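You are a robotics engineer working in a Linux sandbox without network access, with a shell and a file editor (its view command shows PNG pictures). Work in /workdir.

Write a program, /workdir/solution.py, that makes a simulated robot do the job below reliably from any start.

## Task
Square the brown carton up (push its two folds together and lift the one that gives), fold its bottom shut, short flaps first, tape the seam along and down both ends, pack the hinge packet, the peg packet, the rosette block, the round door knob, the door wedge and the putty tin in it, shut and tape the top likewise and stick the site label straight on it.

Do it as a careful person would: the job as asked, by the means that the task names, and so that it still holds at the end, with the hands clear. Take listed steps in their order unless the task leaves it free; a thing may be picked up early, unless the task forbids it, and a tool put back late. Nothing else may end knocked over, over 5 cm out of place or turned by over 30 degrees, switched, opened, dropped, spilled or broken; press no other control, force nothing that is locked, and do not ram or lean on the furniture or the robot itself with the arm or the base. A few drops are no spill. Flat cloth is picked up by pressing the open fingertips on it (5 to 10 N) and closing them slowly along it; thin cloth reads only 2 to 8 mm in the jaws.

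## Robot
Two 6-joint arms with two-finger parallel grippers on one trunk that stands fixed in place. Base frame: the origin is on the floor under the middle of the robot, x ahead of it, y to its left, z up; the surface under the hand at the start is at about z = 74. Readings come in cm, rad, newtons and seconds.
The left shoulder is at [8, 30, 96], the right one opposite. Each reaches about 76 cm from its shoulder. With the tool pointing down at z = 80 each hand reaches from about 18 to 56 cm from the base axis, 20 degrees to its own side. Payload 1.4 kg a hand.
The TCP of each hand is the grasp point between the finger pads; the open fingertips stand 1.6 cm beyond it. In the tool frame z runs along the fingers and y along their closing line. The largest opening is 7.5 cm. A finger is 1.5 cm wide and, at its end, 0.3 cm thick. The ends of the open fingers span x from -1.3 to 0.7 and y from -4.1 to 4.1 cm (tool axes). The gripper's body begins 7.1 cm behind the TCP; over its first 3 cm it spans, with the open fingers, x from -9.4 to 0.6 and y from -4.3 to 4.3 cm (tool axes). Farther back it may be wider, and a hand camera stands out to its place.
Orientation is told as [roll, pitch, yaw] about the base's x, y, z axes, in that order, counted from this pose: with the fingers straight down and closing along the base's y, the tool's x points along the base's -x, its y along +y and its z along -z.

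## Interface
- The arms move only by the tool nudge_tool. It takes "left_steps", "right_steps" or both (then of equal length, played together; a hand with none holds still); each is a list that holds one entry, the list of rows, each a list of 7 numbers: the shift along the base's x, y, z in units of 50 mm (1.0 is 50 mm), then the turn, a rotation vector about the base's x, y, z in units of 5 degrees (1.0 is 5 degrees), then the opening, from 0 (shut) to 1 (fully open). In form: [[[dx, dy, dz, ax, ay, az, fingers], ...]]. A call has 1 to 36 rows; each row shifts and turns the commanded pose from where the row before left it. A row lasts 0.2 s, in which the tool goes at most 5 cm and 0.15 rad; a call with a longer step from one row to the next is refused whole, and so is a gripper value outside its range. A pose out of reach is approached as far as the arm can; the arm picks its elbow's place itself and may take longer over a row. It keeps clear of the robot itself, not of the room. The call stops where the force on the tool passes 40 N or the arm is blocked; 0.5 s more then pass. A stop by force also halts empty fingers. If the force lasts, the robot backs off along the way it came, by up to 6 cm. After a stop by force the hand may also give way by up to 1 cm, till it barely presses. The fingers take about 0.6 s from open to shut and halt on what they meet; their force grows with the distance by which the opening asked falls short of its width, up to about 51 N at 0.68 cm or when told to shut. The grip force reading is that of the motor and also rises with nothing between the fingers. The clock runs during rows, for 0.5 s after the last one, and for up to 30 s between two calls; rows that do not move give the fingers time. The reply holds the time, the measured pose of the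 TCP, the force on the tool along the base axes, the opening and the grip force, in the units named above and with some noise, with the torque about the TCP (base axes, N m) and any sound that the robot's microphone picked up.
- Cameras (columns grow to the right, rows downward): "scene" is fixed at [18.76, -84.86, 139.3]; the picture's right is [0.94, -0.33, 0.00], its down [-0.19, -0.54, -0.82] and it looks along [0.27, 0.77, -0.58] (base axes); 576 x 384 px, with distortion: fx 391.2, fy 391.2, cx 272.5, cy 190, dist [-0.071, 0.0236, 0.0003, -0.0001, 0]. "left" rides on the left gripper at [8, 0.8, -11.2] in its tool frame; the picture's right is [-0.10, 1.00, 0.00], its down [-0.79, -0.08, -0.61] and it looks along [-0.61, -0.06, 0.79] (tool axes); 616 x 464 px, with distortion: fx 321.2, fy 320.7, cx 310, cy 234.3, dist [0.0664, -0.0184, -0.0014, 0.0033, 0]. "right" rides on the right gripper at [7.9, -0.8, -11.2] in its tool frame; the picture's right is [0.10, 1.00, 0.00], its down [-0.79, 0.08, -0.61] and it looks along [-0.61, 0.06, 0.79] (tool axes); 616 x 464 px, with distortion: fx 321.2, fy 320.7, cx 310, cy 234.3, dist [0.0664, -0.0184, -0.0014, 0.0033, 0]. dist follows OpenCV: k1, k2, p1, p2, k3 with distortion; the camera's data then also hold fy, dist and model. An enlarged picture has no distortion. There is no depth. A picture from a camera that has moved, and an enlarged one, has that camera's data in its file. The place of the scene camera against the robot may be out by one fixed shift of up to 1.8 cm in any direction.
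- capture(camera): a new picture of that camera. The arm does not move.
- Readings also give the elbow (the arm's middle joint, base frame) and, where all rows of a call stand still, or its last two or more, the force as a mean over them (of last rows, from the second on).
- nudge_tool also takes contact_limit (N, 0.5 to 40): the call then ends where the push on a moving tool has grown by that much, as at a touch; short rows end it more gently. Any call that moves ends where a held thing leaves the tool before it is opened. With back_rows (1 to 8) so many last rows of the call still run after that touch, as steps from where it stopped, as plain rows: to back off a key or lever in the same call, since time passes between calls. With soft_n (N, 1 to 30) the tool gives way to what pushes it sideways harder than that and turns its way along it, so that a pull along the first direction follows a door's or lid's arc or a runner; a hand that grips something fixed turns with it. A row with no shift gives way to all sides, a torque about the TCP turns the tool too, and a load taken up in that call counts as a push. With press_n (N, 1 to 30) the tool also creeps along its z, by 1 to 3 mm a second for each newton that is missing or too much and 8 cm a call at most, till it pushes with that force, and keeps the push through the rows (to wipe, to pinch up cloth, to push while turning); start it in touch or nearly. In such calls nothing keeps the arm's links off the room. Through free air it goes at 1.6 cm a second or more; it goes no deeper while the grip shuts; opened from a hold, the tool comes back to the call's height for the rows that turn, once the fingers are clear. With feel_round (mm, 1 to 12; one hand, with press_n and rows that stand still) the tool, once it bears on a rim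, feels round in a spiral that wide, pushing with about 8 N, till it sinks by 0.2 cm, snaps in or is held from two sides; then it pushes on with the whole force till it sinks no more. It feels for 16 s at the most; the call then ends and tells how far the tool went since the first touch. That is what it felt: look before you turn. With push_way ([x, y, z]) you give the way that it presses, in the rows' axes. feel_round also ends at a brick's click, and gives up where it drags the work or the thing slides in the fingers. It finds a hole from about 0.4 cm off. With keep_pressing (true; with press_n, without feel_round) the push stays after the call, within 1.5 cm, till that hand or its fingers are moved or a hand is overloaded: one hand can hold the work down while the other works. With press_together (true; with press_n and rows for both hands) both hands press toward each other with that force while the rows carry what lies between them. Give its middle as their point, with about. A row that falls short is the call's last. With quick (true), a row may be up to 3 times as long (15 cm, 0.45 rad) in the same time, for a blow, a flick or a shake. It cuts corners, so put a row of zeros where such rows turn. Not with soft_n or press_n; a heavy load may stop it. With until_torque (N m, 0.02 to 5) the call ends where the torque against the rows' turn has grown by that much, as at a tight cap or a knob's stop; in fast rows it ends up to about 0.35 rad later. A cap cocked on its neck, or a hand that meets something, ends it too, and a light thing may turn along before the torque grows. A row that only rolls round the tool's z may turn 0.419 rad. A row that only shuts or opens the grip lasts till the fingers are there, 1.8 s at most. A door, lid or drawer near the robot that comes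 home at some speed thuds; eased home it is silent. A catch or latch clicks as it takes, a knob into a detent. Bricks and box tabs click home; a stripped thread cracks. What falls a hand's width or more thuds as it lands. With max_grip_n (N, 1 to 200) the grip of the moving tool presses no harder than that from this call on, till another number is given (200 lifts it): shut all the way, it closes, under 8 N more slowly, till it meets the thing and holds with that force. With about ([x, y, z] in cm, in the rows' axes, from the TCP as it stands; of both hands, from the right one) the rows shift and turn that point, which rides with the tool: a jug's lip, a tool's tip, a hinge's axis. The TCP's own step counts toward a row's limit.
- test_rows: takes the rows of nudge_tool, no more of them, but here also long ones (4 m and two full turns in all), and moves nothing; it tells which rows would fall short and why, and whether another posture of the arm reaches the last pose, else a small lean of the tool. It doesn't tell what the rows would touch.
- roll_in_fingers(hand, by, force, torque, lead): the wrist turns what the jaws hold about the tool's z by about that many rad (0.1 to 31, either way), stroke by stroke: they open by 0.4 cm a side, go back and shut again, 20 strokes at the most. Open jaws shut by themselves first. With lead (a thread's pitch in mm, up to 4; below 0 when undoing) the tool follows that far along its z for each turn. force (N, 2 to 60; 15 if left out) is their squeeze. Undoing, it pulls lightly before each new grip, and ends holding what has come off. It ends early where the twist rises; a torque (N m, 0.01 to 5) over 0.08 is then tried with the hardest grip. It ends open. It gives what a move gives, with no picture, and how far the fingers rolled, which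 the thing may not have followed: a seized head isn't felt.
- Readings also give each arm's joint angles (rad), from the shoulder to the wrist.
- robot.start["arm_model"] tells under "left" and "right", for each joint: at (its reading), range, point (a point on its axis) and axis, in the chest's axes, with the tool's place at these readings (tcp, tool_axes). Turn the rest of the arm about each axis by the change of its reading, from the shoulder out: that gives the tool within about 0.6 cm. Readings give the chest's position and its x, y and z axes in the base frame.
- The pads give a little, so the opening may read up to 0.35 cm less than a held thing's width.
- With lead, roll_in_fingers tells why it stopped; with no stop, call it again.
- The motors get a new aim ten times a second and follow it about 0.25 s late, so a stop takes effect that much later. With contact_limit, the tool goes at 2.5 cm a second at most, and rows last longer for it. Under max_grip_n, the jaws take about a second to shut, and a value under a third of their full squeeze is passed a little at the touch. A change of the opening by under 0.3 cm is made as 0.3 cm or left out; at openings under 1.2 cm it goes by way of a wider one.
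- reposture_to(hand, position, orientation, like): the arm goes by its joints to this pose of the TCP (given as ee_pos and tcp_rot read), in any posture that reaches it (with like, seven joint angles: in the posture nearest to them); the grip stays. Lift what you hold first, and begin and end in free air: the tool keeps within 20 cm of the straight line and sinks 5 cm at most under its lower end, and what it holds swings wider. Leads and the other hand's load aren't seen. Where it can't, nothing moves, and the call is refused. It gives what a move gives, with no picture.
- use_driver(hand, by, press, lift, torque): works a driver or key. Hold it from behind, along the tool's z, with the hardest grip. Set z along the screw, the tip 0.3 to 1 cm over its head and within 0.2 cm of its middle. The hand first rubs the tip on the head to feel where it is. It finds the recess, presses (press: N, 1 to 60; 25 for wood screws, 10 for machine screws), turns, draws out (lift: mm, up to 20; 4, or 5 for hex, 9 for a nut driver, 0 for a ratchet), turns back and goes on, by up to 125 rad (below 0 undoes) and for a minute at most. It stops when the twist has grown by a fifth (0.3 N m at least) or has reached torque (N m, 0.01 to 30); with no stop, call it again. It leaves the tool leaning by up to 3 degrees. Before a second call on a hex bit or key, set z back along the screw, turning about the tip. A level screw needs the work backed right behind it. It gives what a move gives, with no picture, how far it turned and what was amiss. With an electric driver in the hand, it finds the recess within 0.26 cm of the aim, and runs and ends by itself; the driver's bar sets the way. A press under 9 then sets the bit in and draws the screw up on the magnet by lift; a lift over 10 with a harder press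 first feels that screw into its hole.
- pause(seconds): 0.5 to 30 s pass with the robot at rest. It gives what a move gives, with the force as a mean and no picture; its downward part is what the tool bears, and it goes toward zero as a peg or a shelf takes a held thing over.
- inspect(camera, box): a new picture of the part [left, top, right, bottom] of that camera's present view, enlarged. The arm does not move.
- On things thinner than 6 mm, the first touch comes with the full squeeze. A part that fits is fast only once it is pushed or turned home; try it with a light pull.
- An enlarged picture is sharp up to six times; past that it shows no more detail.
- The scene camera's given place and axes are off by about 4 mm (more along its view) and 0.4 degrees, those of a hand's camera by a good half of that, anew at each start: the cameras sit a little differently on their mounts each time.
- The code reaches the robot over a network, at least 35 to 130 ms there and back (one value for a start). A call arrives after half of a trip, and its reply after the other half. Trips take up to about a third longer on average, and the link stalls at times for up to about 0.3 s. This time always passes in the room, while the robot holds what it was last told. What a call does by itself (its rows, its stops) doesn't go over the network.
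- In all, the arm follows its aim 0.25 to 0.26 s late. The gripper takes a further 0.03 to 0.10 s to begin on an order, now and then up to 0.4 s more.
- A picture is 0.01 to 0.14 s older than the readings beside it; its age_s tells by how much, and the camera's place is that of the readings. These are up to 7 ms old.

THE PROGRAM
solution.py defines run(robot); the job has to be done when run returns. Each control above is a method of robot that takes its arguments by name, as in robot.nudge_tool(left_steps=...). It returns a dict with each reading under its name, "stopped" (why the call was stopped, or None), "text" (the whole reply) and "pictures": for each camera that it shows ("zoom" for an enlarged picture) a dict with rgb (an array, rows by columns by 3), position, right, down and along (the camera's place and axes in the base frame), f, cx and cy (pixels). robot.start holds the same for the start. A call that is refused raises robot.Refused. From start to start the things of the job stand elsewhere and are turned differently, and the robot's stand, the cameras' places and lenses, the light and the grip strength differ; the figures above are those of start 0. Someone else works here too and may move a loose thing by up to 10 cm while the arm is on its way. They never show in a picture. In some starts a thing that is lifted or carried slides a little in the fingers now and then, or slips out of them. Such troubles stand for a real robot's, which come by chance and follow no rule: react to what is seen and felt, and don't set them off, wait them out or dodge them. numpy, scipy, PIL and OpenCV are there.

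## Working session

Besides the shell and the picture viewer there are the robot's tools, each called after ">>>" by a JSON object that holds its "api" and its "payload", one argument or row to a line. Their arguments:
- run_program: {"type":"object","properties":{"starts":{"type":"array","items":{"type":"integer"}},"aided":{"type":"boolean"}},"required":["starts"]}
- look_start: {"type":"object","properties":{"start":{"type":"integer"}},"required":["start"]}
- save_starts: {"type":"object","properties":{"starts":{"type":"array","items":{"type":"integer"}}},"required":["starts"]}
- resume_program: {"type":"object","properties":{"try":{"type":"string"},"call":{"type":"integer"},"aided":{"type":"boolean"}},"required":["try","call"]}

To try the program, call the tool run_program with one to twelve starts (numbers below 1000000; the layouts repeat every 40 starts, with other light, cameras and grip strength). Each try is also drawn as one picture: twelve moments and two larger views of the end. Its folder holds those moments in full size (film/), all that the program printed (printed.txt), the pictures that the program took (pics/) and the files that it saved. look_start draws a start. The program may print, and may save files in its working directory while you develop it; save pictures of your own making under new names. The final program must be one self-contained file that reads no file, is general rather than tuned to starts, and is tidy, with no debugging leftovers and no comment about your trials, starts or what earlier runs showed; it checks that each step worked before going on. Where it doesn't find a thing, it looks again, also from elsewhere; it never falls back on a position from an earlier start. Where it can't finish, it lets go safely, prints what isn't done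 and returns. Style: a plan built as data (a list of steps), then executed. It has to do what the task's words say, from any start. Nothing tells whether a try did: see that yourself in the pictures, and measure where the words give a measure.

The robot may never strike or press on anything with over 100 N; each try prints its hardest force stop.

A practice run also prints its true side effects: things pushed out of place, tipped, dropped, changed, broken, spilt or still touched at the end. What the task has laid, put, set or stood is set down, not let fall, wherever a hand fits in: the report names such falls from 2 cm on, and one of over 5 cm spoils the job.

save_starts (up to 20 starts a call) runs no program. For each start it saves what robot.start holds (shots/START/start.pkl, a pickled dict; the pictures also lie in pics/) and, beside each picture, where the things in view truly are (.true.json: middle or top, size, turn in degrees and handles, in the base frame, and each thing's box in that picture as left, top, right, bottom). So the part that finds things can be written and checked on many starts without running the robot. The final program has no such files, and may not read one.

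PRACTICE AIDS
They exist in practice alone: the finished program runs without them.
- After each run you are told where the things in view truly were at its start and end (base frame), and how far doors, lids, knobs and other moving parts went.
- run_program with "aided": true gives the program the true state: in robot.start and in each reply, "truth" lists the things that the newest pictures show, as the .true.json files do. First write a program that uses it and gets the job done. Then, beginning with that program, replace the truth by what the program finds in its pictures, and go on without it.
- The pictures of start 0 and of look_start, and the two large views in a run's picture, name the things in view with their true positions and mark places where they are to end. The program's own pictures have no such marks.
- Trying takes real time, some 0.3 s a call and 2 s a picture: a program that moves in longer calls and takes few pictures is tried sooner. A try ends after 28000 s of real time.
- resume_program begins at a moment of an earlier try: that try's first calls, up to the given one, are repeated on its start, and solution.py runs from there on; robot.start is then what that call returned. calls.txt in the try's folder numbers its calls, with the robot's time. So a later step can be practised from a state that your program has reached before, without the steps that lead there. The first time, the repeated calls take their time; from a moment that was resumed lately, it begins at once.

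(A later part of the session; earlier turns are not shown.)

>>> {"api": "run_program", "payload": {
  "starts": [0,3,4,5,7,9,12,14],
  "aided": true
}}

```text
start 0: the program ran to its end; ended at 345 s after 189 calls; force stops 0; side effects: site tape gun is still touched; picture: runs/091_start0/film.png
truly, at the start (base frame, cm): brown carton middle [43.5, 4.0, 74.2], turned -90.0 degrees; hinge packet middle [35.1, 28.1, 75.4], turned -179.0 degrees; brown carton inside top [39.0, 4.0, 82.8], turned -90.0 degrees; peg packet middle [32.9, 41.0, 75.7], turned -21.0 degrees; rosette block middle [62.6, 12.4, 75.2], turned -23.0 degrees; round door knob middle [46.6, 30.4, 75.9], turned 103.0 degrees; door wedge middle [59.4, 23.2, 75.5], turned -88.0 degrees; putty tin middle [63.4, 35.5, 75.7], turned -34.0 degrees; site label middle [42.0, -50.0, 81.5], turned -90.0 degrees; brown carton back bottom flap middle [34.1, -13.0, 75.2], turned to 0.0 degrees (shut 90.0, open 0.0); brown carton front bottom flap middle [34.1, 4.0, 74.2], turned to 0.0 degrees (shut 90.0, open 0.0); brown carton left bottom flap middle [34.5, 7.5, 74.9], turned to 0.0 degrees (shut 90.0, open 0.0); brown carton right bottom flap middle [34.5, -16.5, 74.5], turned to -0.0 degrees (shut 90.0, open 0.0); brown carton back wall middle [43.5, -13.0, 75.2], turned to 178.0 degrees (shut 90.0, open 0.0); brown carton left wall middle [43.5, 7.5, 74.9], turned to 2.0 degrees (shut 90.0, open 0.0); brown carton right wall middle [43.5, -16.5, 74.5], turned to 2.0 degrees (shut 90.0, open 0.0)
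truly, at the end (base frame, cm): brown carton middle [30.4, -8.5, 87.6], turned -89.0 degrees; hinge packet middle [35.1, 28.1, 75.4], turned -179.0 degrees; brown carton inside top [39.1, -8.4, 92.1], turned -89.0 degrees; peg packet middle [32.9, 41.0, 75.7], turned -21.0 degrees; rosette block middle [63.9, 12.7, 75.2], turned -14.0 degrees; door wedge middle [59.4, 23.2, 75.5], turned -88.0 degrees; putty tin middle [63.4, 35.5, 75.7], turned -34.0 degrees; site label middle [42.0, -50.0, 81.5], turned -90.0 degrees; blue tape gun middle [38.1, -3.1, 104.3], turned 82.0 degrees; brown carton front bottom flap middle [34.7, -8.5, 92.7], turned to 90.6 degrees (shut 90.0, open 0.0); brown carton back bottom flap middle [43.5, -8.8, 92.7], turned to 89.9 degrees (shut 90.0, open 0.0); brown carton left bottom flap middle [38.9, -0.7, 91.6], turned to 99.3 degrees (shut 90.0, open 0.0); brown carton right bottom flap middle [39.3, -16.5, 91.9], turned to 95.0 degrees (shut 90.0, open 0.0); brown carton left wall middle [39.0, 3.5, 87.6], turned to 88.4 degrees (shut 90.0, open 0.0); brown carton back wall middle [47.8, -8.8, 87.6], turned to 91.6 degrees (shut 90.0, open 0.0); brown carton right wall middle [39.2, -20.8, 87.6], turned to 88.4 degrees (shut 90.0, open 0.0)
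truly, parts that move: brown carton back bottom flap turns from 90 (shut) to 0 (open) degrees: 0 at the start, -1.2 to 90.2 on the way, 89.9 at the end; brown carton front bottom flap turns from 90 (shut) to 0 (open) degrees: 0 at the start, -1.1 to 90.6 on the way, 90.6 at the end; brown carton left bottom flap turns from 90 (shut) to 0 (open) degrees: 0 at the start, 0 to 164.1 on the way, 99.3 at the end; brown carton right bottom flap turns from 90 (shut) to 0 (open) degrees: -0 at the start, -0.5 to 163.9 on the way, 95 at the end; brown carton back wall turns from 90 (shut) to 0 (open) degrees: 178 at the start, 45 to 178 on the way, 91.6 at the end; brown carton left wall turns from 90 (shut) to 0 (open) degrees: 2 at the start, 2 to 129.7 on the way, 88.4 at the end; brown carton right wall turns from 90 (shut) to 0 (open) degrees: 2 at the start, 2 to 135 on the way, 88.4 at the end; brown carton back top flap turns from 90 (shut) to 0 (open) degrees: 0 at the start, 0 to 0 on the way, 0 at the end

start 3: the program ran to its end; ended at 186 s after 103 calls; force stops 0; side effects: none; picture: runs/091_start3/film.png
truly, at the start (base frame, cm): brown carton middle [43.7, 10.9, 74.2], turned -99.0 degrees; hinge packet middle [35.0, 32.9, 75.4], turned -49.0 degrees; brown carton inside top [39.3, 11.5, 82.8], turned -99.0 degrees; peg packet middle [36.1, 46.1, 75.7], turned -89.0 degrees; rosette block middle [62.4, 5.4, 75.2], turned 104.0 degrees; round door knob middle [47.7, 39.6, 75.9], turned -5.0 degrees; door wedge middle [51.0, 47.3, 75.5], turned -172.0 degrees; putty tin middle [62.9, 42.1, 75.7], turned -56.0 degrees; site label middle [32.2, -43.7, 81.5], turned -105.0 degrees; brown carton back bottom flap middle [31.9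, -4.5, 75.2], turned to 0.0 degrees (shut 90.0, open 0.0); brown carton back wall middle [41.2, -5.9, 75.2], turned to 178.0 degrees (shut 90.0, open 0.0); brown carton front bottom flap middle [34.4, 12.3, 74.2], turned to 0.0 degrees (shut 90.0, open 0.0); brown carton left bottom flap middle [35.4, 15.7, 74.9], turned to 0.0 degrees (shut 90.0, open 0.0); brown carton left wall middle [44.3, 14.3, 74.9], turned to 2.0 degrees (shut 90.0, open 0.0); brown carton back top flap middle [50.4, -7.3, 75.2], turned to 0.0 degrees (shut 90.0, open 0.0); brown carton front top flap middle [53.0, 9.4, 74.2], turned to 0.0 degrees (shut 90.0, open 0.0)
truly, at the end (base frame, cm): brown carton middle [36.7, 17.5, 75.7], turned -105.0 degrees; hinge packet middle [35.0, 32.9, 75.4], turned -49.0 degrees; brown carton inside top [32.1, 17.6, 84.3], turned -105.0 degrees; peg packet middle [36.1, 46.1, 75.7], turned -89.0 degrees; rosette block middle [63.0, 5.3, 75.2], turned 98.0 degrees; round door knob middle [47.7, 39.6, 75.9], turned -5.0 degrees; door wedge middle [51.0, 47.3, 75.5], turned -172.0 degrees; putty tin middle [62.9, 42.1, 75.7], turned -56.0 degrees; site label middle [32.2, -43.7, 81.5], turned -105.0 degrees; brown carton left wall middle [38.2, 22.7, 82.9], turned to 46.6 degrees (shut 90.0, open 0.0); brown carton left bottom flap middle [29.5, 25.0, 82.9], turned to 1.2 degrees (shut 90.0, open 0.0); brown carton back wall middle [33.2, 4.8, 86.9], turned to 133.4 degrees (shut 90.0, open 0.0); brown carton back bottom flap middle [24.2, 7.3, 86.9], turned to -0.9 degrees (shut 90.0, open 0.0); brown carton left top flap middle [46.9, 20.4, 83.0], turned to -1.2 degrees (shut 90.0, open 0.0); brown carton back top flap middle [42.3, 2.3, 86.9], turned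 to -0.0 degrees (shut 90.0, open 0.0); brown carton front bottom flap middle [27.7, 20.0, 75.8], turned to 1.0 degrees (shut 90.0, open 0.0)
truly, parts that move: brown carton back bottom flap turns from 90 (shut) to 0 (open) degrees: 0 at the start, -4.8 to 0.4 on the way, -0.9 at the end; brown carton back wall turns from 90 (shut) to 0 (open) degrees: 178 at the start, 45 to 178 on the way, 133.4 at the end; brown carton front bottom flap turns from 90 (shut) to 0 (open) degrees: 0 at the start, -2.9 to 1 on the way, 1 at the end; brown carton left bottom flap turns from 90 (shut) to 0 (open) degrees: 0 at the start, 0 to 4.6 on the way, 1.2 at the end; brown carton left wall turns from 90 (shut) to 0 (open) degrees: 2 at the start, 2 to 70.1 on the way, 46.6 at the end; brown carton back top flap turns from 90 (shut) to 0 (open) degrees: 0 at the start, 0 to 0 on the way, -0 at the end; brown carton front top flap turns from 90 (shut) to 0 (open) degrees: 0 at the start, 0 to 0 on the way, 0 at the end; brown carton left top flap turns from 90 (shut) to 0 (open) degrees: 0 at the start, -1.2 to 0 on the way, -1.2 at the end

start 4: the program ran to its end; ended at 227 s after 139 calls; force stops 0; side effects: none; picture: runs/091_start4/film.png
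truly, at the start (base frame, cm): brown carton middle [43.5, 9.0, 74.2], turned -90.0 degrees; hinge packet middle [33.0, 27.0, 75.4], turned -2.0 degrees; brown carton inside top [39.0, 9.0, 82.8], turned -90.0 degrees; peg packet middle [54.7, 45.6, 75.7], turned 99.0 degrees; rosette block middle [44.4, 44.9, 75.2], turned 128.0 degrees; round door knob middle [63.0, 40.1, 75.9], turned -90.0 degrees; door wedge middle [30.7, 42.6, 75.5], turned 96.0 degrees; putty tin middle [61.6, 13.4, 75.7], turned -26.0 degrees; site label middle [42.0, -45.0, 81.5], turned -90.0 degrees; label feeder middle [44.6, -45.0, 77.7], turned -90.0 degrees; blue tape gun middle [45.9, -30.3, 76.9], turned 5.0 degrees; brown carton right bottom flap middle [34.5, -11.5, 74.5], turned to -0.0 degrees (shut 90.0, open 0.0); brown carton right wall middle [43.5, -11.5, 74.5], turned to 2.0 degrees (shut 90.0, open 0.0); brown carton back bottom flap middle [34.1, -8.0, 75.2], turned to 0.0 degrees (shut 90.0, open 0.0); brown carton back wall middle [43.5, -8.0, 75.2], turned to 178.0 degrees (shut 90.0, open 0.0); brown carton back top flap middle [52.9, -8.0, 75.2], turned to 0.0 degrees (shut 90.0, open 0.0)
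truly, at the end (base frame, cm): brown carton middle [31.2, 15.1, 75.7], turned -89.0 degrees; peg packet middle [54.7, 45.6, 75.7], turned 99.0 degrees; rosette block middle [44.4, 44.9, 75.2], turned 128.0 degrees; round door knob middle [63.0, 40.1, 75.9], turned -90.0 degrees; door wedge middle [30.7, 42.6, 75.5], turned 96.0 degrees; putty tin middle [62.1, 13.4, 75.7], turned -27.0 degrees; site label middle [42.0, -45.0, 81.5], turned -90.0 degrees; brown carton left wall middle [31.0, 21.7, 84.2], turned to 58.0 degrees (shut 90.0, open 0.0); brown carton left bottom flap middle [22.0, 21.5, 84.2], turned to -0.1 degrees (shut 90.0, open 0.0); brown carton back wall middle [31.4, 4.2, 89.2], turned to 122.0 degrees (shut 90.0, open 0.0); brown carton back bottom flap middle [22.0, 4.0, 89.3], turned to -0.8 degrees (shut 90.0, open 0.0); brown carton left top flap middle [40.0, 22.0, 84.2], turned to -1.3 degrees (shut 90.0, open 0.0); brown carton back top flap middle [40.8, 4.5, 89.2], turned to -0.0 degrees (shut 90.0, open 0.0); brown carton right bottom flap middle [22.6, -2.6, 80.8], turned to 0.8 degrees (shut 90.0, open 0.0); brown carton front bottom flap middle [21.8, 14.8, 75.8], turned to 0.8 degrees (shut 90.0, open 0.0); brown carton right wall middle [31.6, -2.4, 80.8], turned to 58.0 degrees (shut 90.0, open 0.0)
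truly, parts that move: brown carton right bottom flap turns from 90 (shut) to 0 (open) degrees: -0 at the start, -3.6 to 0.8 on the way, 0.8 at the end; brown carton right wall turns from 90 (shut) to 0 (open) degrees: 2 at the start, 2 to 135 on the way, 58 at the end; brown carton back bottom flap turns from 90 (shut) to 0 (open) degrees: 0 at the start, -3.5 to 5.8 on the way, -0.8 at the end; brown carton back wall turns from 90 (shut) to 0 (open) degrees: 178 at the start, 45 to 178 on the way, 122 at the end; brown carton back top flap turns from 90 (shut) to 0 (open) degrees: 0 at the start, 0 to 0 on the way, -0 at the end; brown carton left bottom flap turns from 90 (shut) to 0 (open) degrees: 0 at the start, -0.2 to 1.2 on the way, -0.1 at the end; brown carton front bottom flap turns from 90 (shut) to 0 (open) degrees: 0 at the start, -0.1 to 0.8 on the way, 0.8 at the end; brown carton left wall turns from 90 (shut) to 0 (open) degrees: 2 at the start, 2 to 70.8 on the way, 58 at the end

start 5: the program ran to its end; ended at 165 s after 93 calls; force stops 0; side effects: none; picture: runs/091_start5/film.png
truly, at the start (base frame, cm): brown carton middle [46.5, 27.8, 74.2], turned -86.0 degrees; hinge packet middle [51.2, 57.0, 75.4], turned 30.0 degrees; brown carton inside top [42.1, 27.4, 82.8], turned -86.0 degrees; peg packet middle [31.3, 47.6, 75.7], turned -11.0 degrees; rosette block middle [37.3, 61.1, 75.2], turned -152.0 degrees; round door knob middle [40.0, 46.9, 75.9], turned -90.0 degrees; door wedge middle [51.2, 46.8, 75.5], turned 162.0 degrees; putty tin middle [67.3, 41.1, 75.7], turned 4.0 degrees; site label middle [41.3, -31.4, 81.5], turned -93.0 degrees; brown carton back bottom flap middle [38.4, 10.1, 75.2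], turned to 0.0 degrees (shut 90.0, open 0.0); brown carton back wall middle [47.7, 10.8, 75.2], turned to 178.0 degrees (shut 90.0, open 0.0); blue tape gun middle [46.8, -11.6, 76.9], turned -4.0 degrees; brown carton front bottom flap middle [37.2, 27.1, 74.2], turned to 0.0 degrees (shut 90.0, open 0.0); brown carton left bottom flap middle [37.3, 30.6, 74.9], turned to 0.0 degrees (shut 90.0, open 0.0); brown carton back top flap middle [57.1, 11.5, 75.2], turned to 0.0 degrees (shut 90.0, open 0.0); brown carton left wall middle [46.3, 31.3, 74.9], turned to 2.0 degrees (shut 90.0, open 0.0)
truly, at the end (base frame, cm): brown carton middle [51.5, 17.0, 74.2], turned -87.0 degrees; hinge packet middle [51.2, 57.0, 75.4], turned 30.0 degrees; brown carton inside top [47.0, 16.8, 82.8], turned -87.0 degrees; peg packet middle [31.3, 47.6, 75.7], turned -11.0 degrees; rosette block middle [37.3, 61.1, 75.2], turned -152.0 degrees; round door knob middle [40.0, 46.9, 75.9], turned -90.0 degrees; door wedge middle [51.2, 46.8, 75.5], turned 162.0 degrees; putty tin middle [67.3, 41.1, 75.7], turned 4.0 degrees; site label middle [41.3, -31.4, 81.5], turned -93.0 degrees; brown carton back bottom flap middle [42.5, 10.1, 90.4], turned to -0.9 degrees (shut 90.0, open 0.0); brown carton back wall middle [51.8, 10.7, 90.3], turned to 112.1 degrees (shut 90.0, open 0.0); brown carton left bottom flap middle [42.0, 25.5, 82.3], turned to 0.2 degrees (shut 90.0, open 0.0); brown carton right bottom flap middle [43.4, 1.2, 82.2], turned to -0.0 degrees (shut 90.0, open 0.0); brown carton left wall middle [50.9, 26.0, 82.3], turned to 67.9 degrees (shut 90.0, open 0.0); brown carton back top flap middle [61.2, 11.2, 90.3], turned to 0.0 degrees (shut 90.0, open 0.0); brown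 carton front bottom flap middle [42.1, 16.5, 74.2], turned to 0.6 degrees (shut 90.0, open 0.0)
truly, parts that move: brown carton back bottom flap turns from 90 (shut) to 0 (open) degrees: 0 at the start, -0.9 to 0 on the way, -0.9 at the end; brown carton back wall turns from 90 (shut) to 0 (open) degrees: 178 at the start, 45 to 178 on the way, 112.1 at the end; brown carton front bottom flap turns from 90 (shut) to 0 (open) degrees: 0 at the start, -0.1 to 0.6 on the way, 0.6 at the end; brown carton left bottom flap turns from 90 (shut) to 0 (open) degrees: 0 at the start, 0 to 0.2 on the way, 0.2 at the end; brown carton back top flap turns from 90 (shut) to 0 (open) degrees: 0 at the start, 0 to 0 on the way, 0 at the end; brown carton left wall turns from 90 (shut) to 0 (open) degrees: 2 at the start, 2 to 135 on the way, 67.9 at the end; brown carton left top flap turns from 90 (shut) to 0 (open) degrees: 0 at the start, 0 to 0 on the way, 0 at the end; brown carton front top flap turns from 90 (shut) to 0 (open) degrees: 0 at the start, 0 to 0 on the way, 0 at the end

start 7: the program ran to its end; ended at 191 s after 113 calls; force stops 0; side effects: none; picture: runs/091_start7/film.png
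truly, at the start (base frame, cm): brown carton middle [38.5, 24.0, 74.2], turned -90.0 degrees; hinge packet middle [50.3, 41.2, 75.4], turned 5.0 degrees; brown carton inside top [34.0, 24.0, 82.8], turned -90.0 degrees; peg packet middle [27.4, 49.8, 75.7], turned -84.0 degrees; rosette block middle [57.2, 30.5, 75.2], turned 14.0 degrees; round door knob middle [58.5, 55.0, 75.9], turned -109.0 degrees; door wedge middle [28.2, 61.7, 75.5], turned 146.0 degrees; putty tin middle [37.0, 43.8, 75.7], turned 153.0 degrees; site label middle [37.0, -30.0, 81.5], turned -90.0 degrees; brown carton back bottom flap middle [29.1, 7.0, 75.2], turned to 0.0 degrees (shut 90.0, open 0.0); brown carton back wall middle [38.5, 7.0, 75.2], turned to 178.0 degrees (shut 90.0, open 0.0); brown carton left bottom flap middle [29.5, 27.5, 74.9], turned to 0.0 degrees (shut 90.0, open 0.0); blue tape gun middle [40.9, -15.3, 76.9], turned 5.0 degrees; brown carton left wall middle [38.5, 27.5, 74.9], turned to 2.0 degrees (shut 90.0, open 0.0); brown carton back top flap middle [47.9, 7.0, 75.2], turned to 0.0 degrees (shut 90.0, open 0.0); brown carton front bottom flap middle [29.1, 24.0, 74.2], turned to 0.0 degrees (shut 90.0, open 0.0)
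truly, at the end (base frame, cm): brown carton middle [44.6, 22.1, 74.2], turned -81.0 degrees; hinge packet middle [50.3, 41.2, 75.4], turned 5.0 degrees; peg packet middle [27.4, 49.8, 75.7], turned -84.0 degrees; rosette block middle [59.8, 31.1, 75.2], turned 9.0 degrees; round door knob middle [58.5, 55.0, 75.9], turned -109.0 degrees; door wedge middle [28.2, 61.7, 75.5], turned 146.0 degrees; putty tin middle [37.0, 43.8, 75.7], turned 153.0 degrees; site label middle [37.0, -30.0, 81.5], turned -90.0 degrees; brown carton left bottom flap middle [34.3, 29.5, 82.3], turned to 0.0 degrees (shut 90.0, open 0.0); brown carton back bottom flap middle [36.4, 14.3, 90.3], turned to -0.4 degrees (shut 90.0, open 0.0); brown carton left wall middle [43.2, 31.0, 82.3], turned to 68.0 degrees (shut 90.0, open 0.0); brown carton back wall middle [45.6, 15.8, 90.3], turned to 112.0 degrees (shut 90.0, open 0.0); brown carton right bottom flap middle [38.2, 5.5, 82.2], turned to -0.0 degrees (shut 90.0, open 0.0); brown carton left top flap middle [52.1, 32.4, 82.3], turned to 0.0 degrees (shut 90.0, open 0.0); brown carton right wall middle [47.1, 6.9, 82.2], turned to 68.0 degrees (shut 90.0, open 0.0); brown carton back top flap middle [54.9, 17.3, 90.3], turned to 0.0 degrees (shut 90.0, open 0.0)
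truly, parts that move: brown carton back bottom flap turns from 90 (shut) to 0 (open) degrees: 0 at the start, -0.4 to 0.2 on the way, -0.4 at the end; brown carton back wall turns from 90 (shut) to 0 (open) degrees: 178 at the start, 45 to 178 on the way, 112 at the end; brown carton left bottom flap turns from 90 (shut) to 0 (open) degrees: 0 at the start, -0.1 to 0.1 on the way, 0 at the end; brown carton left wall turns from 90 (shut) to 0 (open) degrees: 2 at the start, 2 to 68 on the way, 68 at the end; brown carton back top flap turns from 90 (shut) to 0 (open) degrees: 0 at the start, 0 to 0 on the way, 0 at the end; brown carton front bottom flap turns from 90 (shut) to 0 (open) degrees: 0 at the start, -0.1 to 0.1 on the way, 0 at the end; brown carton left top flap turns from 90 (shut) to 0 (open) degrees: 0 at the start, 0 to 0 on the way, 0 at the end; brown carton front top flap turns from 90 (shut) to 0 (open) degrees: 0 at the start, 0 to 0 on the way, 0 at the end

start 9: the program ran to its end; ended at 192 s after 105 calls; force stops 0; side effects: none; picture: runs/091_start9/film.png
truly, at the start (base frame, cm): brown carton middle [49.5, 22.0, 74.2], turned -88.0 degrees; hinge packet middle [40.8, 40.5, 75.4], turned -28.0 degrees; brown carton inside top [45.1, 21.8, 82.8], turned -88.0 degrees; peg packet middle [73.4, 47.2, 75.7], turned -77.0 degrees; rosette block middle [53.8, 51.0, 75.2], turned -68.0 degrees; round door knob middle [45.4, 58.0, 75.9], turned 170.0 degrees; door wedge middle [65.3, 38.6, 75.5], turned -10.0 degrees; putty tin middle [64.9, 55.9, 75.7], turned -59.0 degrees; site label middle [63.0, -31.9, 81.5], turned -97.0 degrees; brown carton back bottom flap middle [40.8, 4.7, 75.2], turned to 0.0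 degrees (shut 90.0, open 0.0); brown carton right bottom flap middle [41.3, 1.2, 74.5], turned to -0.0 degrees (shut 90.0, open 0.0); brown carton left bottom flap middle [40.4, 25.2, 74.9], turned to 0.0 degrees (shut 90.0, open 0.0); brown carton back wall middle [50.2, 5.0, 75.2], turned to 178.0 degrees (shut 90.0, open 0.0); brown carton front bottom flap middle [40.2, 21.6, 74.2], turned to 0.0 degrees (shut 90.0, open 0.0); brown carton left wall middle [49.4, 25.5, 74.9], turned to 2.0 degrees (shut 90.0, open 0.0); brown carton back top flap middle [59.6, 5.4, 75.2], turned to 0.0 degrees (shut 90.0, open 0.0)
truly, at the end (base frame, cm): brown carton middle [40.8, 17.8, 74.2], turned -109.0 degrees; hinge packet middle [40.8, 40.5, 75.4], turned -28.0 degrees; brown carton inside top [36.5, 19.2, 82.8], turned -109.0 degrees; peg packet middle [73.4, 47.2, 75.7], turned -77.0 degrees; rosette block middle [53.8, 51.0, 75.2], turned -68.0 degrees; round door knob middle [45.4, 58.0, 75.9], turned 170.0 degrees; door wedge middle [65.3, 38.6, 75.5], turned -10.0 degrees; putty tin middle [64.9, 55.9, 75.7], turned -59.0 degrees; site label middle [63.0, -31.9, 81.5], turned -97.0 degrees; brown carton back wall middle [36.6, 6.0, 86.1], turned to 137.1 degrees (shut 90.0, open 0.0); brown carton back bottom flap middle [27.8, 9.1, 86.2], turned to -0.6 degrees (shut 90.0, open 0.0); brown carton left wall middle [42.7, 23.3, 80.3], turned to 42.9 degrees (shut 90.0, open 0.0); brown carton left bottom flap middle [34.2, 26.3, 80.2], turned to 1.2 degrees (shut 90.0, open 0.0); brown carton back top flap middle [45.5, 2.9, 86.1], turned to 0.0 degrees (shut 90.0, open 0.0); brown carton left top flap middle [51.2, 20.4, 80.4], turned to -0.9 degrees (shut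 90.0, open 0.0); brown carton front bottom flap middle [31.9, 20.9, 74.2], turned to 0.8 degrees (shut 90.0, open 0.0)
truly, parts that move: brown carton back bottom flap turns from 90 (shut) to 0 (open) degrees: 0 at the start, -4.3 to 0.9 on the way, -0.6 at the end; brown carton right bottom flap turns from 90 (shut) to 0 (open) degrees: -0 at the start, -1.4 to -0 on the way, -1.3 at the end; brown carton left bottom flap turns from 90 (shut) to 0 (open) degrees: 0 at the start, 0 to 3.3 on the way, 1.2 at the end; brown carton back wall turns from 90 (shut) to 0 (open) degrees: 178 at the start, 45 to 178 on the way, 137.1 at the end; brown carton front bottom flap turns from 90 (shut) to 0 (open) degrees: 0 at the start, -2.1 to 0.8 on the way, 0.8 at the end; brown carton left wall turns from 90 (shut) to 0 (open) degrees: 2 at the start, 2 to 73.7 on the way, 42.9 at the end; brown carton back top flap turns from 90 (shut) to 0 (open) degrees: 0 at the start, -0.1 to 0 on the way, 0 at the end; brown carton left top flap turns from 90 (shut) to 0 (open) degrees: 0 at the start, -0.9 to 0 on the way, -0.9 at the end

start 12: the program ran to its end; ended at 163 s after 92 calls; force stops 1, the hardest at 40 N; side effects: none; picture: runs/091_start12/film.png
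truly, at the start (base frame, cm): brown carton middle [38.2, 7.2, 74.2], turned -72.0 degrees; hinge packet middle [27.2, 28.0, 75.4], turned 22.0 degrees; brown carton inside top [33.9, 5.8, 82.8], turned -72.0 degrees; peg packet middle [39.1, 39.3, 75.7], turned 46.0 degrees; rosette block middle [37.9, 25.7, 75.2], turned -8.0 degrees; round door knob middle [55.3, 43.6, 75.9], turned 51.0 degrees; door wedge middle [54.2, 22.4, 75.5], turned -88.0 degrees; putty tin middle [49.0, 33.6, 75.7], turned -90.0 degrees; site label middle [48.4, -47.3, 81.5], turned -94.0 degrees; brown carton front bottom flap middle [29.2, 4.3, 74.2], turned to 0.0 degrees (shut 90.0, open 0.0); brown carton left bottom flap middle [28.5, 7.8, 74.9], turned to 0.0 degrees (shut 90.0, open 0.0); brown carton back bottom flap middle [34.5, -11.8, 75.2], turned to 0.0 degrees (shut 90.0, open 0.0); brown carton left wall middle [37.1, 10.6, 74.9], turned to 2.0 degrees (shut 90.0, open 0.0); brown carton back wall middle [43.4, -8.9, 75.2], turned to 178.0 degrees (shut 90.0, open 0.0); brown carton left top flap middle [45.6, 13.3, 74.9], turned to 0.0 degrees (shut 90.0, open 0.0); brown carton front top flap middle [47.1, 10.1, 74.2], turned to 0.0 degrees (shut 90.0, open 0.0)
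truly, at the end (base frame, cm): brown carton middle [43.7, 11.4, 74.2], turned -76.0 degrees; hinge packet middle [27.2, 28.0, 75.4], turned 22.0 degrees; brown carton inside top [39.3, 10.4, 82.9], turned -76.0 degrees; peg packet middle [39.1, 39.3, 75.7], turned 46.0 degrees; rosette block middle [38.0, 26.3, 75.2], turned -7.0 degrees; round door knob middle [55.3, 43.6, 75.9], turned 51.0 degrees; door wedge middle [44.3, 50.2, 75.5], turned 29.0 degrees; putty tin middle [49.0, 33.6, 75.7], turned -90.0 degrees; site label middle [48.4, -47.3, 81.5], turned -94.0 degrees; brown carton front bottom flap middle [34.6, 9.2, 74.2], turned to 0.6 degrees (shut 90.0, open 0.0); brown carton left bottom flap middle [34.1, 12.7, 74.9], turned to -0.2 degrees (shut 90.0, open 0.0); brown carton back bottom flap middle [38.6, -7.3, 75.2], turned to -0.1 degrees (shut 90.0, open 0.0); brown carton right wall middle [48.6, -8.5, 74.5], turned to 2.0 degrees (shut 90.0, open 0.0); brown carton right bottom flap middle [39.8, -10.6, 74.5], turned to 0.4 degrees (shut 90.0, open 0.0); brown carton back wall middle [47.7, -5.1, 75.2], turned to 178.0 degrees (shut 90.0, open 0.0); brown carton left wall middle [42.8, 14.8, 74.9], turned to 2.0 degrees (shut 90.0, open 0.0)
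truly, parts that move: brown carton front bottom flap turns from 90 (shut) to 0 (open) degrees: 0 at the start, -0.1 to 0.6 on the way, 0.6 at the end; brown carton left bottom flap turns from 90 (shut) to 0 (open) degrees: 0 at the start, -0.2 to 0.5 on the way, -0.2 at the end; brown carton back bottom flap turns from 90 (shut) to 0 (open) degrees: 0 at the start, -0.1 to 0.4 on the way, -0.1 at the end; brown carton left wall turns from 90 (shut) to 0 (open) degrees: 2 at the start, 2 to 2 on the way, 2 at the end; brown carton back wall turns from 90 (shut) to 0 (open) degrees: 178 at the start, 178 to 178 on the way, 178 at the end; brown carton left top flap turns from 90 (shut) to 0 (open) degrees: 0 at the start, 0 to 0 on the way, 0 at the end; brown carton front top flap turns from 90 (shut) to 0 (open) degrees: 0 at the start, 0 to 0 on the way, 0 at the end; brown carton back top flap turns from 90 (shut) to 0 (open) degrees: 0 at the start, -0.2 to 0 on the way, -0.2 at the end

start 14: the program ran to its end; ended at 158 s after 91 calls; force stops 0; side effects: none; picture: runs/091_start14/film.png
truly, at the start (base frame, cm): brown carton middle [53.4, 9.0, 74.2], turned -83.0 degrees; hinge packet middle [31.2, 4.0, 75.4], turned 144.0 degrees; brown carton inside top [48.9, 8.4, 82.8], turned -83.0 degrees; peg packet middle [53.2, 50.0, 75.7], turned 44.0 degrees; rosette block middle [31.8, 38.0, 75.2], turned -95.0 degrees; round door knob middle [33.5, 28.1, 75.9], turned -126.0 degrees; door wedge middle [42.9, 31.1, 75.5], turned -76.0 degrees; putty tin middle [36.4, 46.3, 75.7], turned -65.0 degrees; site label middle [30.2, -48.5, 81.5], turned -84.0 degrees; brown carton back bottom flap middle [46.2, -9.0, 75.2], turned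 to 0.0 degrees (shut 90.0, open 0.0); brown carton front bottom flap middle [44.1, 7.8, 74.2], turned to 0.0 degrees (shut 90.0, open 0.0); brown carton right bottom flap middle [47.1, -12.5, 74.5], turned to -0.0 degrees (shut 90.0, open 0.0); brown carton left bottom flap middle [44.0, 11.4, 74.9], turned to 0.0 degrees (shut 90.0, open 0.0); brown carton back wall middle [55.5, -7.8, 75.2], turned to 178.0 degrees (shut 90.0, open 0.0); brown carton left wall middle [52.9, 12.5, 74.9], turned to 2.0 degrees (shut 90.0, open 0.0); blue tape gun middle [46.5, -27.5, 76.9], turned -4.0 degrees
truly, at the end (base frame, cm): hinge packet middle [53.8, 30.6, 75.4], turned -179.0 degrees; brown carton inside top [49.3, 8.9, 82.9], turned -83.0 degrees; peg packet middle [53.2, 50.0, 75.7], turned 44.0 degrees; rosette block middle [31.8, 38.0, 75.2], turned -95.0 degrees; round door knob middle [33.5, 28.1, 75.9], turned -126.0 degrees; door wedge middle [42.9, 31.1, 75.5], turned -76.0 degrees; putty tin middle [36.4, 46.3, 75.7], turned -65.0 degrees; site label middle [30.2, -48.5, 81.5], turned -84.0 degrees; brown carton back bottom flap middle [46.5, -8.5, 75.2], turned to 0.0 degrees (shut 90.0, open 0.0); brown carton right bottom flap middle [47.3, -12.0, 74.5], turned to -0.0 degrees (shut 90.0, open 0.0); brown carton back wall middle [55.8, -7.4, 75.2], turned to 178.0 degrees (shut 90.0, open 0.0); brown carton left bottom flap middle [44.3, 11.8, 74.8], turned to 0.3 degrees (shut 90.0, open 0.0); brown carton right wall middle [56.2, -10.9, 74.5], turned to 2.0 degrees (shut 90.0, open 0.0); brown carton left wall middle [53.3, 13.0, 74.9], turned to 2.0 degrees (shut 90.0, open 0.0); brown carton front bottom flap middle [44.4, 8.3, 74.2], turned to -0.0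 degrees (shut 90.0, open 0.0); brown carton back top flap middle [65.1, -6.2, 75.2], turned to 0.0 degrees (shut 90.0, open 0.0)
truly, parts that move: brown carton back bottom flap turns from 90 (shut) to 0 (open) degrees: 0 at the start, 0 to 0 on the way, 0 at the end; brown carton front bottom flap turns from 90 (shut) to 0 (open) degrees: 0 at the start, 0 to 0 on the way, -0 at the end; brown carton right bottom flap turns from 90 (shut) to 0 (open) degrees: -0 at the start, -0 to -0 on the way, -0 at the end; brown carton left bottom flap turns from 90 (shut) to 0 (open) degrees: 0 at the start, 0 to 0.3 on the way, 0.3 at the end; brown carton back wall turns from 90 (shut) to 0 (open) degrees: 178 at the start, 178 to 178 on the way, 178 at the end; brown carton left wall turns from 90 (shut) to 0 (open) degrees: 2 at the start, 2 to 2 on the way, 2 at the end; brown carton right wall turns from 90 (shut) to 0 (open) degrees: 2 at the start, 2 to 2 on the way, 2 at the end; brown carton left top flap turns from 90 (shut) to 0 (open) degrees: 0 at the start, 0 to 0 on the way, 0 at the end
```

```bash
cd /workdir && cat > dev/s.sh <<'E'
#!/bin/bash
cd /workdir/runs; n=${1:-$(ls | tail -1 | cut -c1-3)}; for d in ${n}_*; do echo "$d $(grep '^==' $d/log.txt | tail -1) $(grep -h 'FAILED\|RETRY' $d/log.txt | cut -c1-200)"; done
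E
chmod +x dev/s.sh; dev/s.sh
```

```text
091_start0 == 11 lay_tape t=311.6 call=164 cpu=0 FAILED in 12 cut_tape t=345 Trouble('the tape is not cut')  | require:29 < cut_tape:1716
091_start12 == 4 bring_carton t=138.7 call=74 cpu=2 FAILED in 5 square_up t=163 Trouble('a move was stopped')  | require:29 < move:295 < go:334 < square_up:1273
091_start14 == 4 bring_carton t=113.8 call=67 cpu=0 FAILED in 5 square_up t=156 Trouble('the carton has not stayed open')  | require:29 < square_up:1283
091_start3 == 5 square_up t=146.3 call=82 cpu=4 FAILED in 6 stand_up t=182 Trouble('the carton is not where and as it should be')  | require:29 < find:1125 < stand_up:1331
091_start4 == 5 square_up t=187.9 call=118 cpu=4 FAILED in 6 stand_up t=223 Trouble('the carton is not where and as it should be')  | require:29 < find:1125 < stand_up:1331
091_start5 == 5 square_up t=152.6 call=85 cpu=4 FAILED in 6 stand_up t=164 Trouble('a flap is not in the fingers')  | require:29 < pinch:1295 < stand_up:1322
091_start7 == 5 square_up t=188.8 call=110 cpu=4 FAILED in 6 stand_up t=189 Trouble('the left hand cannot reach [30. 17. 90.]')  | require:29 < solve:314 < solve:2134 < move:286 < travel:800 < stand_up:1317
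091_start9 == 5 square_up t=153.2 call=84 cpu=4 FAILED in 6 stand_up t=188 Trouble('the carton is not where and as it should be')  | require:29 < find:1125 < stand_up:1331
```

```bash
cd /workdir && for k in 3 4 9 5; do echo "## $k"; sed -n '/<139>/,$p' runs/091_start$k/log.txt | sed 's/ lo=\[0 0 0 0\]//; s/ lo \[0 0 0 0\]//' | grep -v "^\[fail\] t=[0-9]* r" | cut -c1-170 | head -11; done; echo "## 0"; sed -n '/<139>/,/== 6/p' runs/091_start0/log.txt | cut -c1-150
```

```text
## 3
   <139> t=136 xy=[46.5 18.3] yaw=-4 skew=45 up=[0 0 0 0] op 0.0 4.95
   seen xy=[46.1  9. ] yaw=-6 skew=-21 up=[ 0  0 -3 -1] m=0.22[  0.43   0.83 227.74] | err [ 0.1 -0.5] -1 sk -0 fl [0 0 0 0] DZ=-0.4 TILT=0
== 5 square_up t=146.3 call=82 cpu=4
   <at> t=153 xy=[46.1  9.4] yaw=-5 skew=-21 up=[ 0  0  0 -1] op 5.25 7.47
   <lifted> t=156 xy=[43.2  9.5] yaw=-6 skew=-20 up=[ 0  0  0 -2] DZ=4.9 TILT=26 op 3.36 7.47
   <pinch> t=157 xy=[43.3  9.5] yaw=-6 skew=-20 up=[ 0  0  0 -2] DZ=5.4 TILT=29 op 0.27 7.47
   <down> t=162 xy=[46.6  7.4] yaw=-2 skew=-74 up=[0 0 0 0] DZ=11.0 TILT=84 op 0.27 7.47
   seen xy=[31.  14.3] yaw=10 skew=-62 up=[-2  4 -4  2] m=-0.20[  0.03   0.8  230.13] | err [-3.7  2.8] 24 sk -106 fl [ 0  0 -4  0] lo [ 1 -1 -1  1] DZ=-6.5 TILT=90
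   seen xy=[33.9 -1.7] yaw=-5 skew=-58 up=[ 1  2 -3  1] m=-0.23[  0.02   0.65 464.64] | err [ -0.8 -13.2] 9 sk -101 fl [0 0 0 0] lo [ 1 -1 -1  1] DZ=-6.5 TILT=90
   seen xy=[36.3  3.5] yaw=-6 skew=-53 up=[ 1 -2  0 -1] m=-0.23[  0.03   0.58 660.36] | err [ 1.5 -8. ] 8 sk -96 fl [2 0 0 0] lo [ 1  0 -1  1] DZ=-6.5 TILT=90
FAILED in 6 stand_up t=182 Trouble('the carton is not where and as it should be')  | require:29 < find:1125 < stand_up:1331
## 4
   <139> t=176 xy=[44.3 17.6] yaw=5 skew=45 up=[ 0  0  0 -1] op 0.0 4.94
   seen xy=[45.2  8.9] yaw=4 skew=-23 up=[ 1  2 -1 -7] m=0.20[  0.39   0.88 231.32] | err [-0.   0.2] -1 sk -3 fl [-1  2  0 -5]
== 5 square_up t=187.9 call=118 cpu=4
   <at> t=195 xy=[45.2  8.7] yaw=5 skew=-20 up=[ 1  0  0 -1] op 5.3 7.49
   <lifted> t=198 xy=[42.3  8.4] yaw=6 skew=-20 up=[ 1  0  0 -2] DZ=4.7 TILT=24 op 3.41 7.49
   <pinch> t=199 xy=[42.4  8.4] yaw=5 skew=-19 up=[ 1  0  0 -3] DZ=5.1 TILT=27 op 0.26 7.49
   <down> t=204 xy=[44.8  6.4] yaw=-2 skew=-62 up=[ 1 -4  0  6] DZ=9.0 TILT=89 op 0.26 7.49
   seen xy=[28.5  3.3] yaw=-25 skew=-20 up=[ 0  0  1 -7] m=-0.15[  0.09   0.73 273.04] | err [-1.7 -6.9] -28 sk 12 fl [ 0  0  1 -6] lo [-1  0  0  0] DZ=-5.3 TILT=90
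   seen xy=[28.   0.1] yaw=-38 skew=-46 up=[ 3  4  0 -9] m=-0.21[  0.03   0.72 491.97] | err [ -2.3 -10.1] -41 sk -14 fl [ 3  3 -1 -8] DZ=-5.3 TILT=90
   seen xy=[28.7  8.2] yaw=-7 skew=-62 up=[ 6 -3 -1 -8] m=-0.23[  0.01   0.73 533.98] | err [-1.5 -2. ] -11 sk -30 fl [ 6 -4  0 -7] lo [-1  0  0  0] DZ=-5.3 TILT=90
FAILED in 6 stand_up t=223 Trouble('the carton is not where and as it should be')  | require:29 < find:1125 < stand_up:1331
## 9
   <139> t=142 xy=[49.5 22.8] yaw=3 skew=45 up=[0 0 0 0] op 0.0 4.98
   seen xy=[49.5 15.3] yaw=1 skew=-16 up=[-1 -2  2 -4] m=0.25[  0.49   0.87 219.63] | err [-0.3  0.1] -0 sk 0 fl [-2 -2  0 -3]
== 5 square_up t=153.2 call=84 cpu=4
   <at> t=160 xy=[49.9 15. ] yaw=1 skew=-17 up=[0 0 0 0] op 5.29 7.48
   <lifted> t=163 xy=[47.5 15.1] yaw=1 skew=-17 up=[ 0  0  0 -2] DZ=4.7 TILT=24 op 3.39 7.48
   <pinch> t=164 xy=[47.5 15.1] yaw=1 skew=-17 up=[ 0  0  0 -4] DZ=5.0 TILT=27 op 0.28 7.48
   <down> t=169 xy=[49.9  7.8] yaw=-0 skew=-83 up=[0 0 0 1] DZ=12.3 TILT=87 op 0.28 7.48
   seen xy=[41.8  1.4] yaw=-2 skew=-57 up=[ 0 -4  5 -5] m=-0.21[  0.05   0.6  313.79] | err [  4.3 -10.3] 17 sk -104 fl [0 0 5 0] lo [ 1 -1 -1  1] DZ=-7.6 TILT=90
   seen xy=[37.4  3.8] yaw=-9 skew=-44 up=[ 0 -5 -3 -5] m=-0.26[  0.     0.59 513.62] | err [-0.1 -7.9] 10 sk -91 fl [ 0 -5 -3  0] lo [ 1 -1 -1  0] DZ=-7.6 TILT=90
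   seen xy=[33.1 12.2] yaw=-10 skew=-42 up=[ 1 -3  4  0] m=-0.23[  0.02   0.7  585.61] | err [-4.4  0.5] 10 sk -89 fl [2 0 4 0] lo [ 1  0 -1  1] DZ=-7.6 TILT=90
FAILED in 6 stand_up t=188 Trouble('the carton is not where and as it should be')  | require:29 < find:1125 < stand_up:1331
## 5
   <139> t=141 xy=[47.6 22.3] yaw=2 skew=45 up=[0 0 0 0] op 0.0 4.93
   seen xy=[48.2 13.6] yaw=0 skew=-20 up=[ 3 -1  2 -3] m=0.26[  0.51   0.89 219.93] | err [0.  0.1] -1 sk -0 fl [ 3 -1  0 -3]
== 5 square_up t=152.6 call=85 cpu=4
   !! t=158 left hand out of reach, approached as far as the arm can: row 15 (row 15: joint 3 at its end (1 is at the shoulder); short by 0.5 cm and 0.0 rad) || 
   <at> t=160 xy=[52.1 13. ] yaw=1 skew=-21 up=[0 0 0 0] DZ=0.9 TILT=4 op 5.31 7.49
   <lifted> t=163 xy=[51.7 12.5] yaw=1 skew=-22 up=[ 0  0  2 -1] op 3.39 7.49
FAILED in 6 stand_up t=164 Trouble('a flap is not in the fingers')  | require:29 < pinch:1295 < stand_up:1322
[fail] t=164 l p=[ 38.9  14.7 101.6] dp=[0.1 0.1 0.5] dR=[ 0. -1. -0.] P=[ 1.1 -0.8 -0.5] op=0.0 q=[ 14 -25 147  -7  53 -81] lag=[ 0 -1 -1  0 -1  0]
## 0
   <139> t=139 xy=[44.9 11.4] yaw=2 skew=45 up=[0 0 0 0] lo=[0 0 0 0] op 0.0 4.98
   seen xy=[45.3  3.2] yaw=3 skew=-18 up=[ 0  2 -1 -3] m=0.28[  0.54   0.91 221.43] | err [-0.   0.1] 0 sk -2 fl [ 0  2  0 -3] lo [0 0 0 0]
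== 5 square_up t=150.3 call=84 cpu=3
   <at> t=158 xy=[45.3  3.1] yaw=3 skew=-16 up=[0 0 0 0] lo=[0 0 0 0] op 5.25 7.48
   <lifted> t=160 xy=[43.7  3.2] yaw=3 skew=-16 up=[ 0  0  0 -1] lo=[0 0 0 0] DZ=3.1 TILT=15 op 3.37 7.48
   <pinch> t=162 xy=[43.5  3.2] yaw=2 skew=-15 up=[ 0  0  0 -1] lo=[0 0 0 0] DZ=3.8 TILT=19 op 0.27 7.48
   <down> t=167 xy=[40.   3.7] yaw=-0 skew=25 up=[ 0  2 -1 -3] lo=[0 0 3 0] DZ=5.3 TILT=90 op 0.27 7.48
   !! t=169 left hand out of reach, approached as far as the arm can: row 1 (row 1: the arm can't take that pose from this posture; short by 0.0 cm an
   seen xy=[40.1  3.8] yaw=1 skew=-25 up=[4 2 1 3] m=0.23[  0.5    0.85 232.31] | err [0.3 0.1] -0 sk 0 fl [3 2 2 1] lo [0 0 2 0]
== 6 stand_up t=177.4 call=98 cpu=2
```

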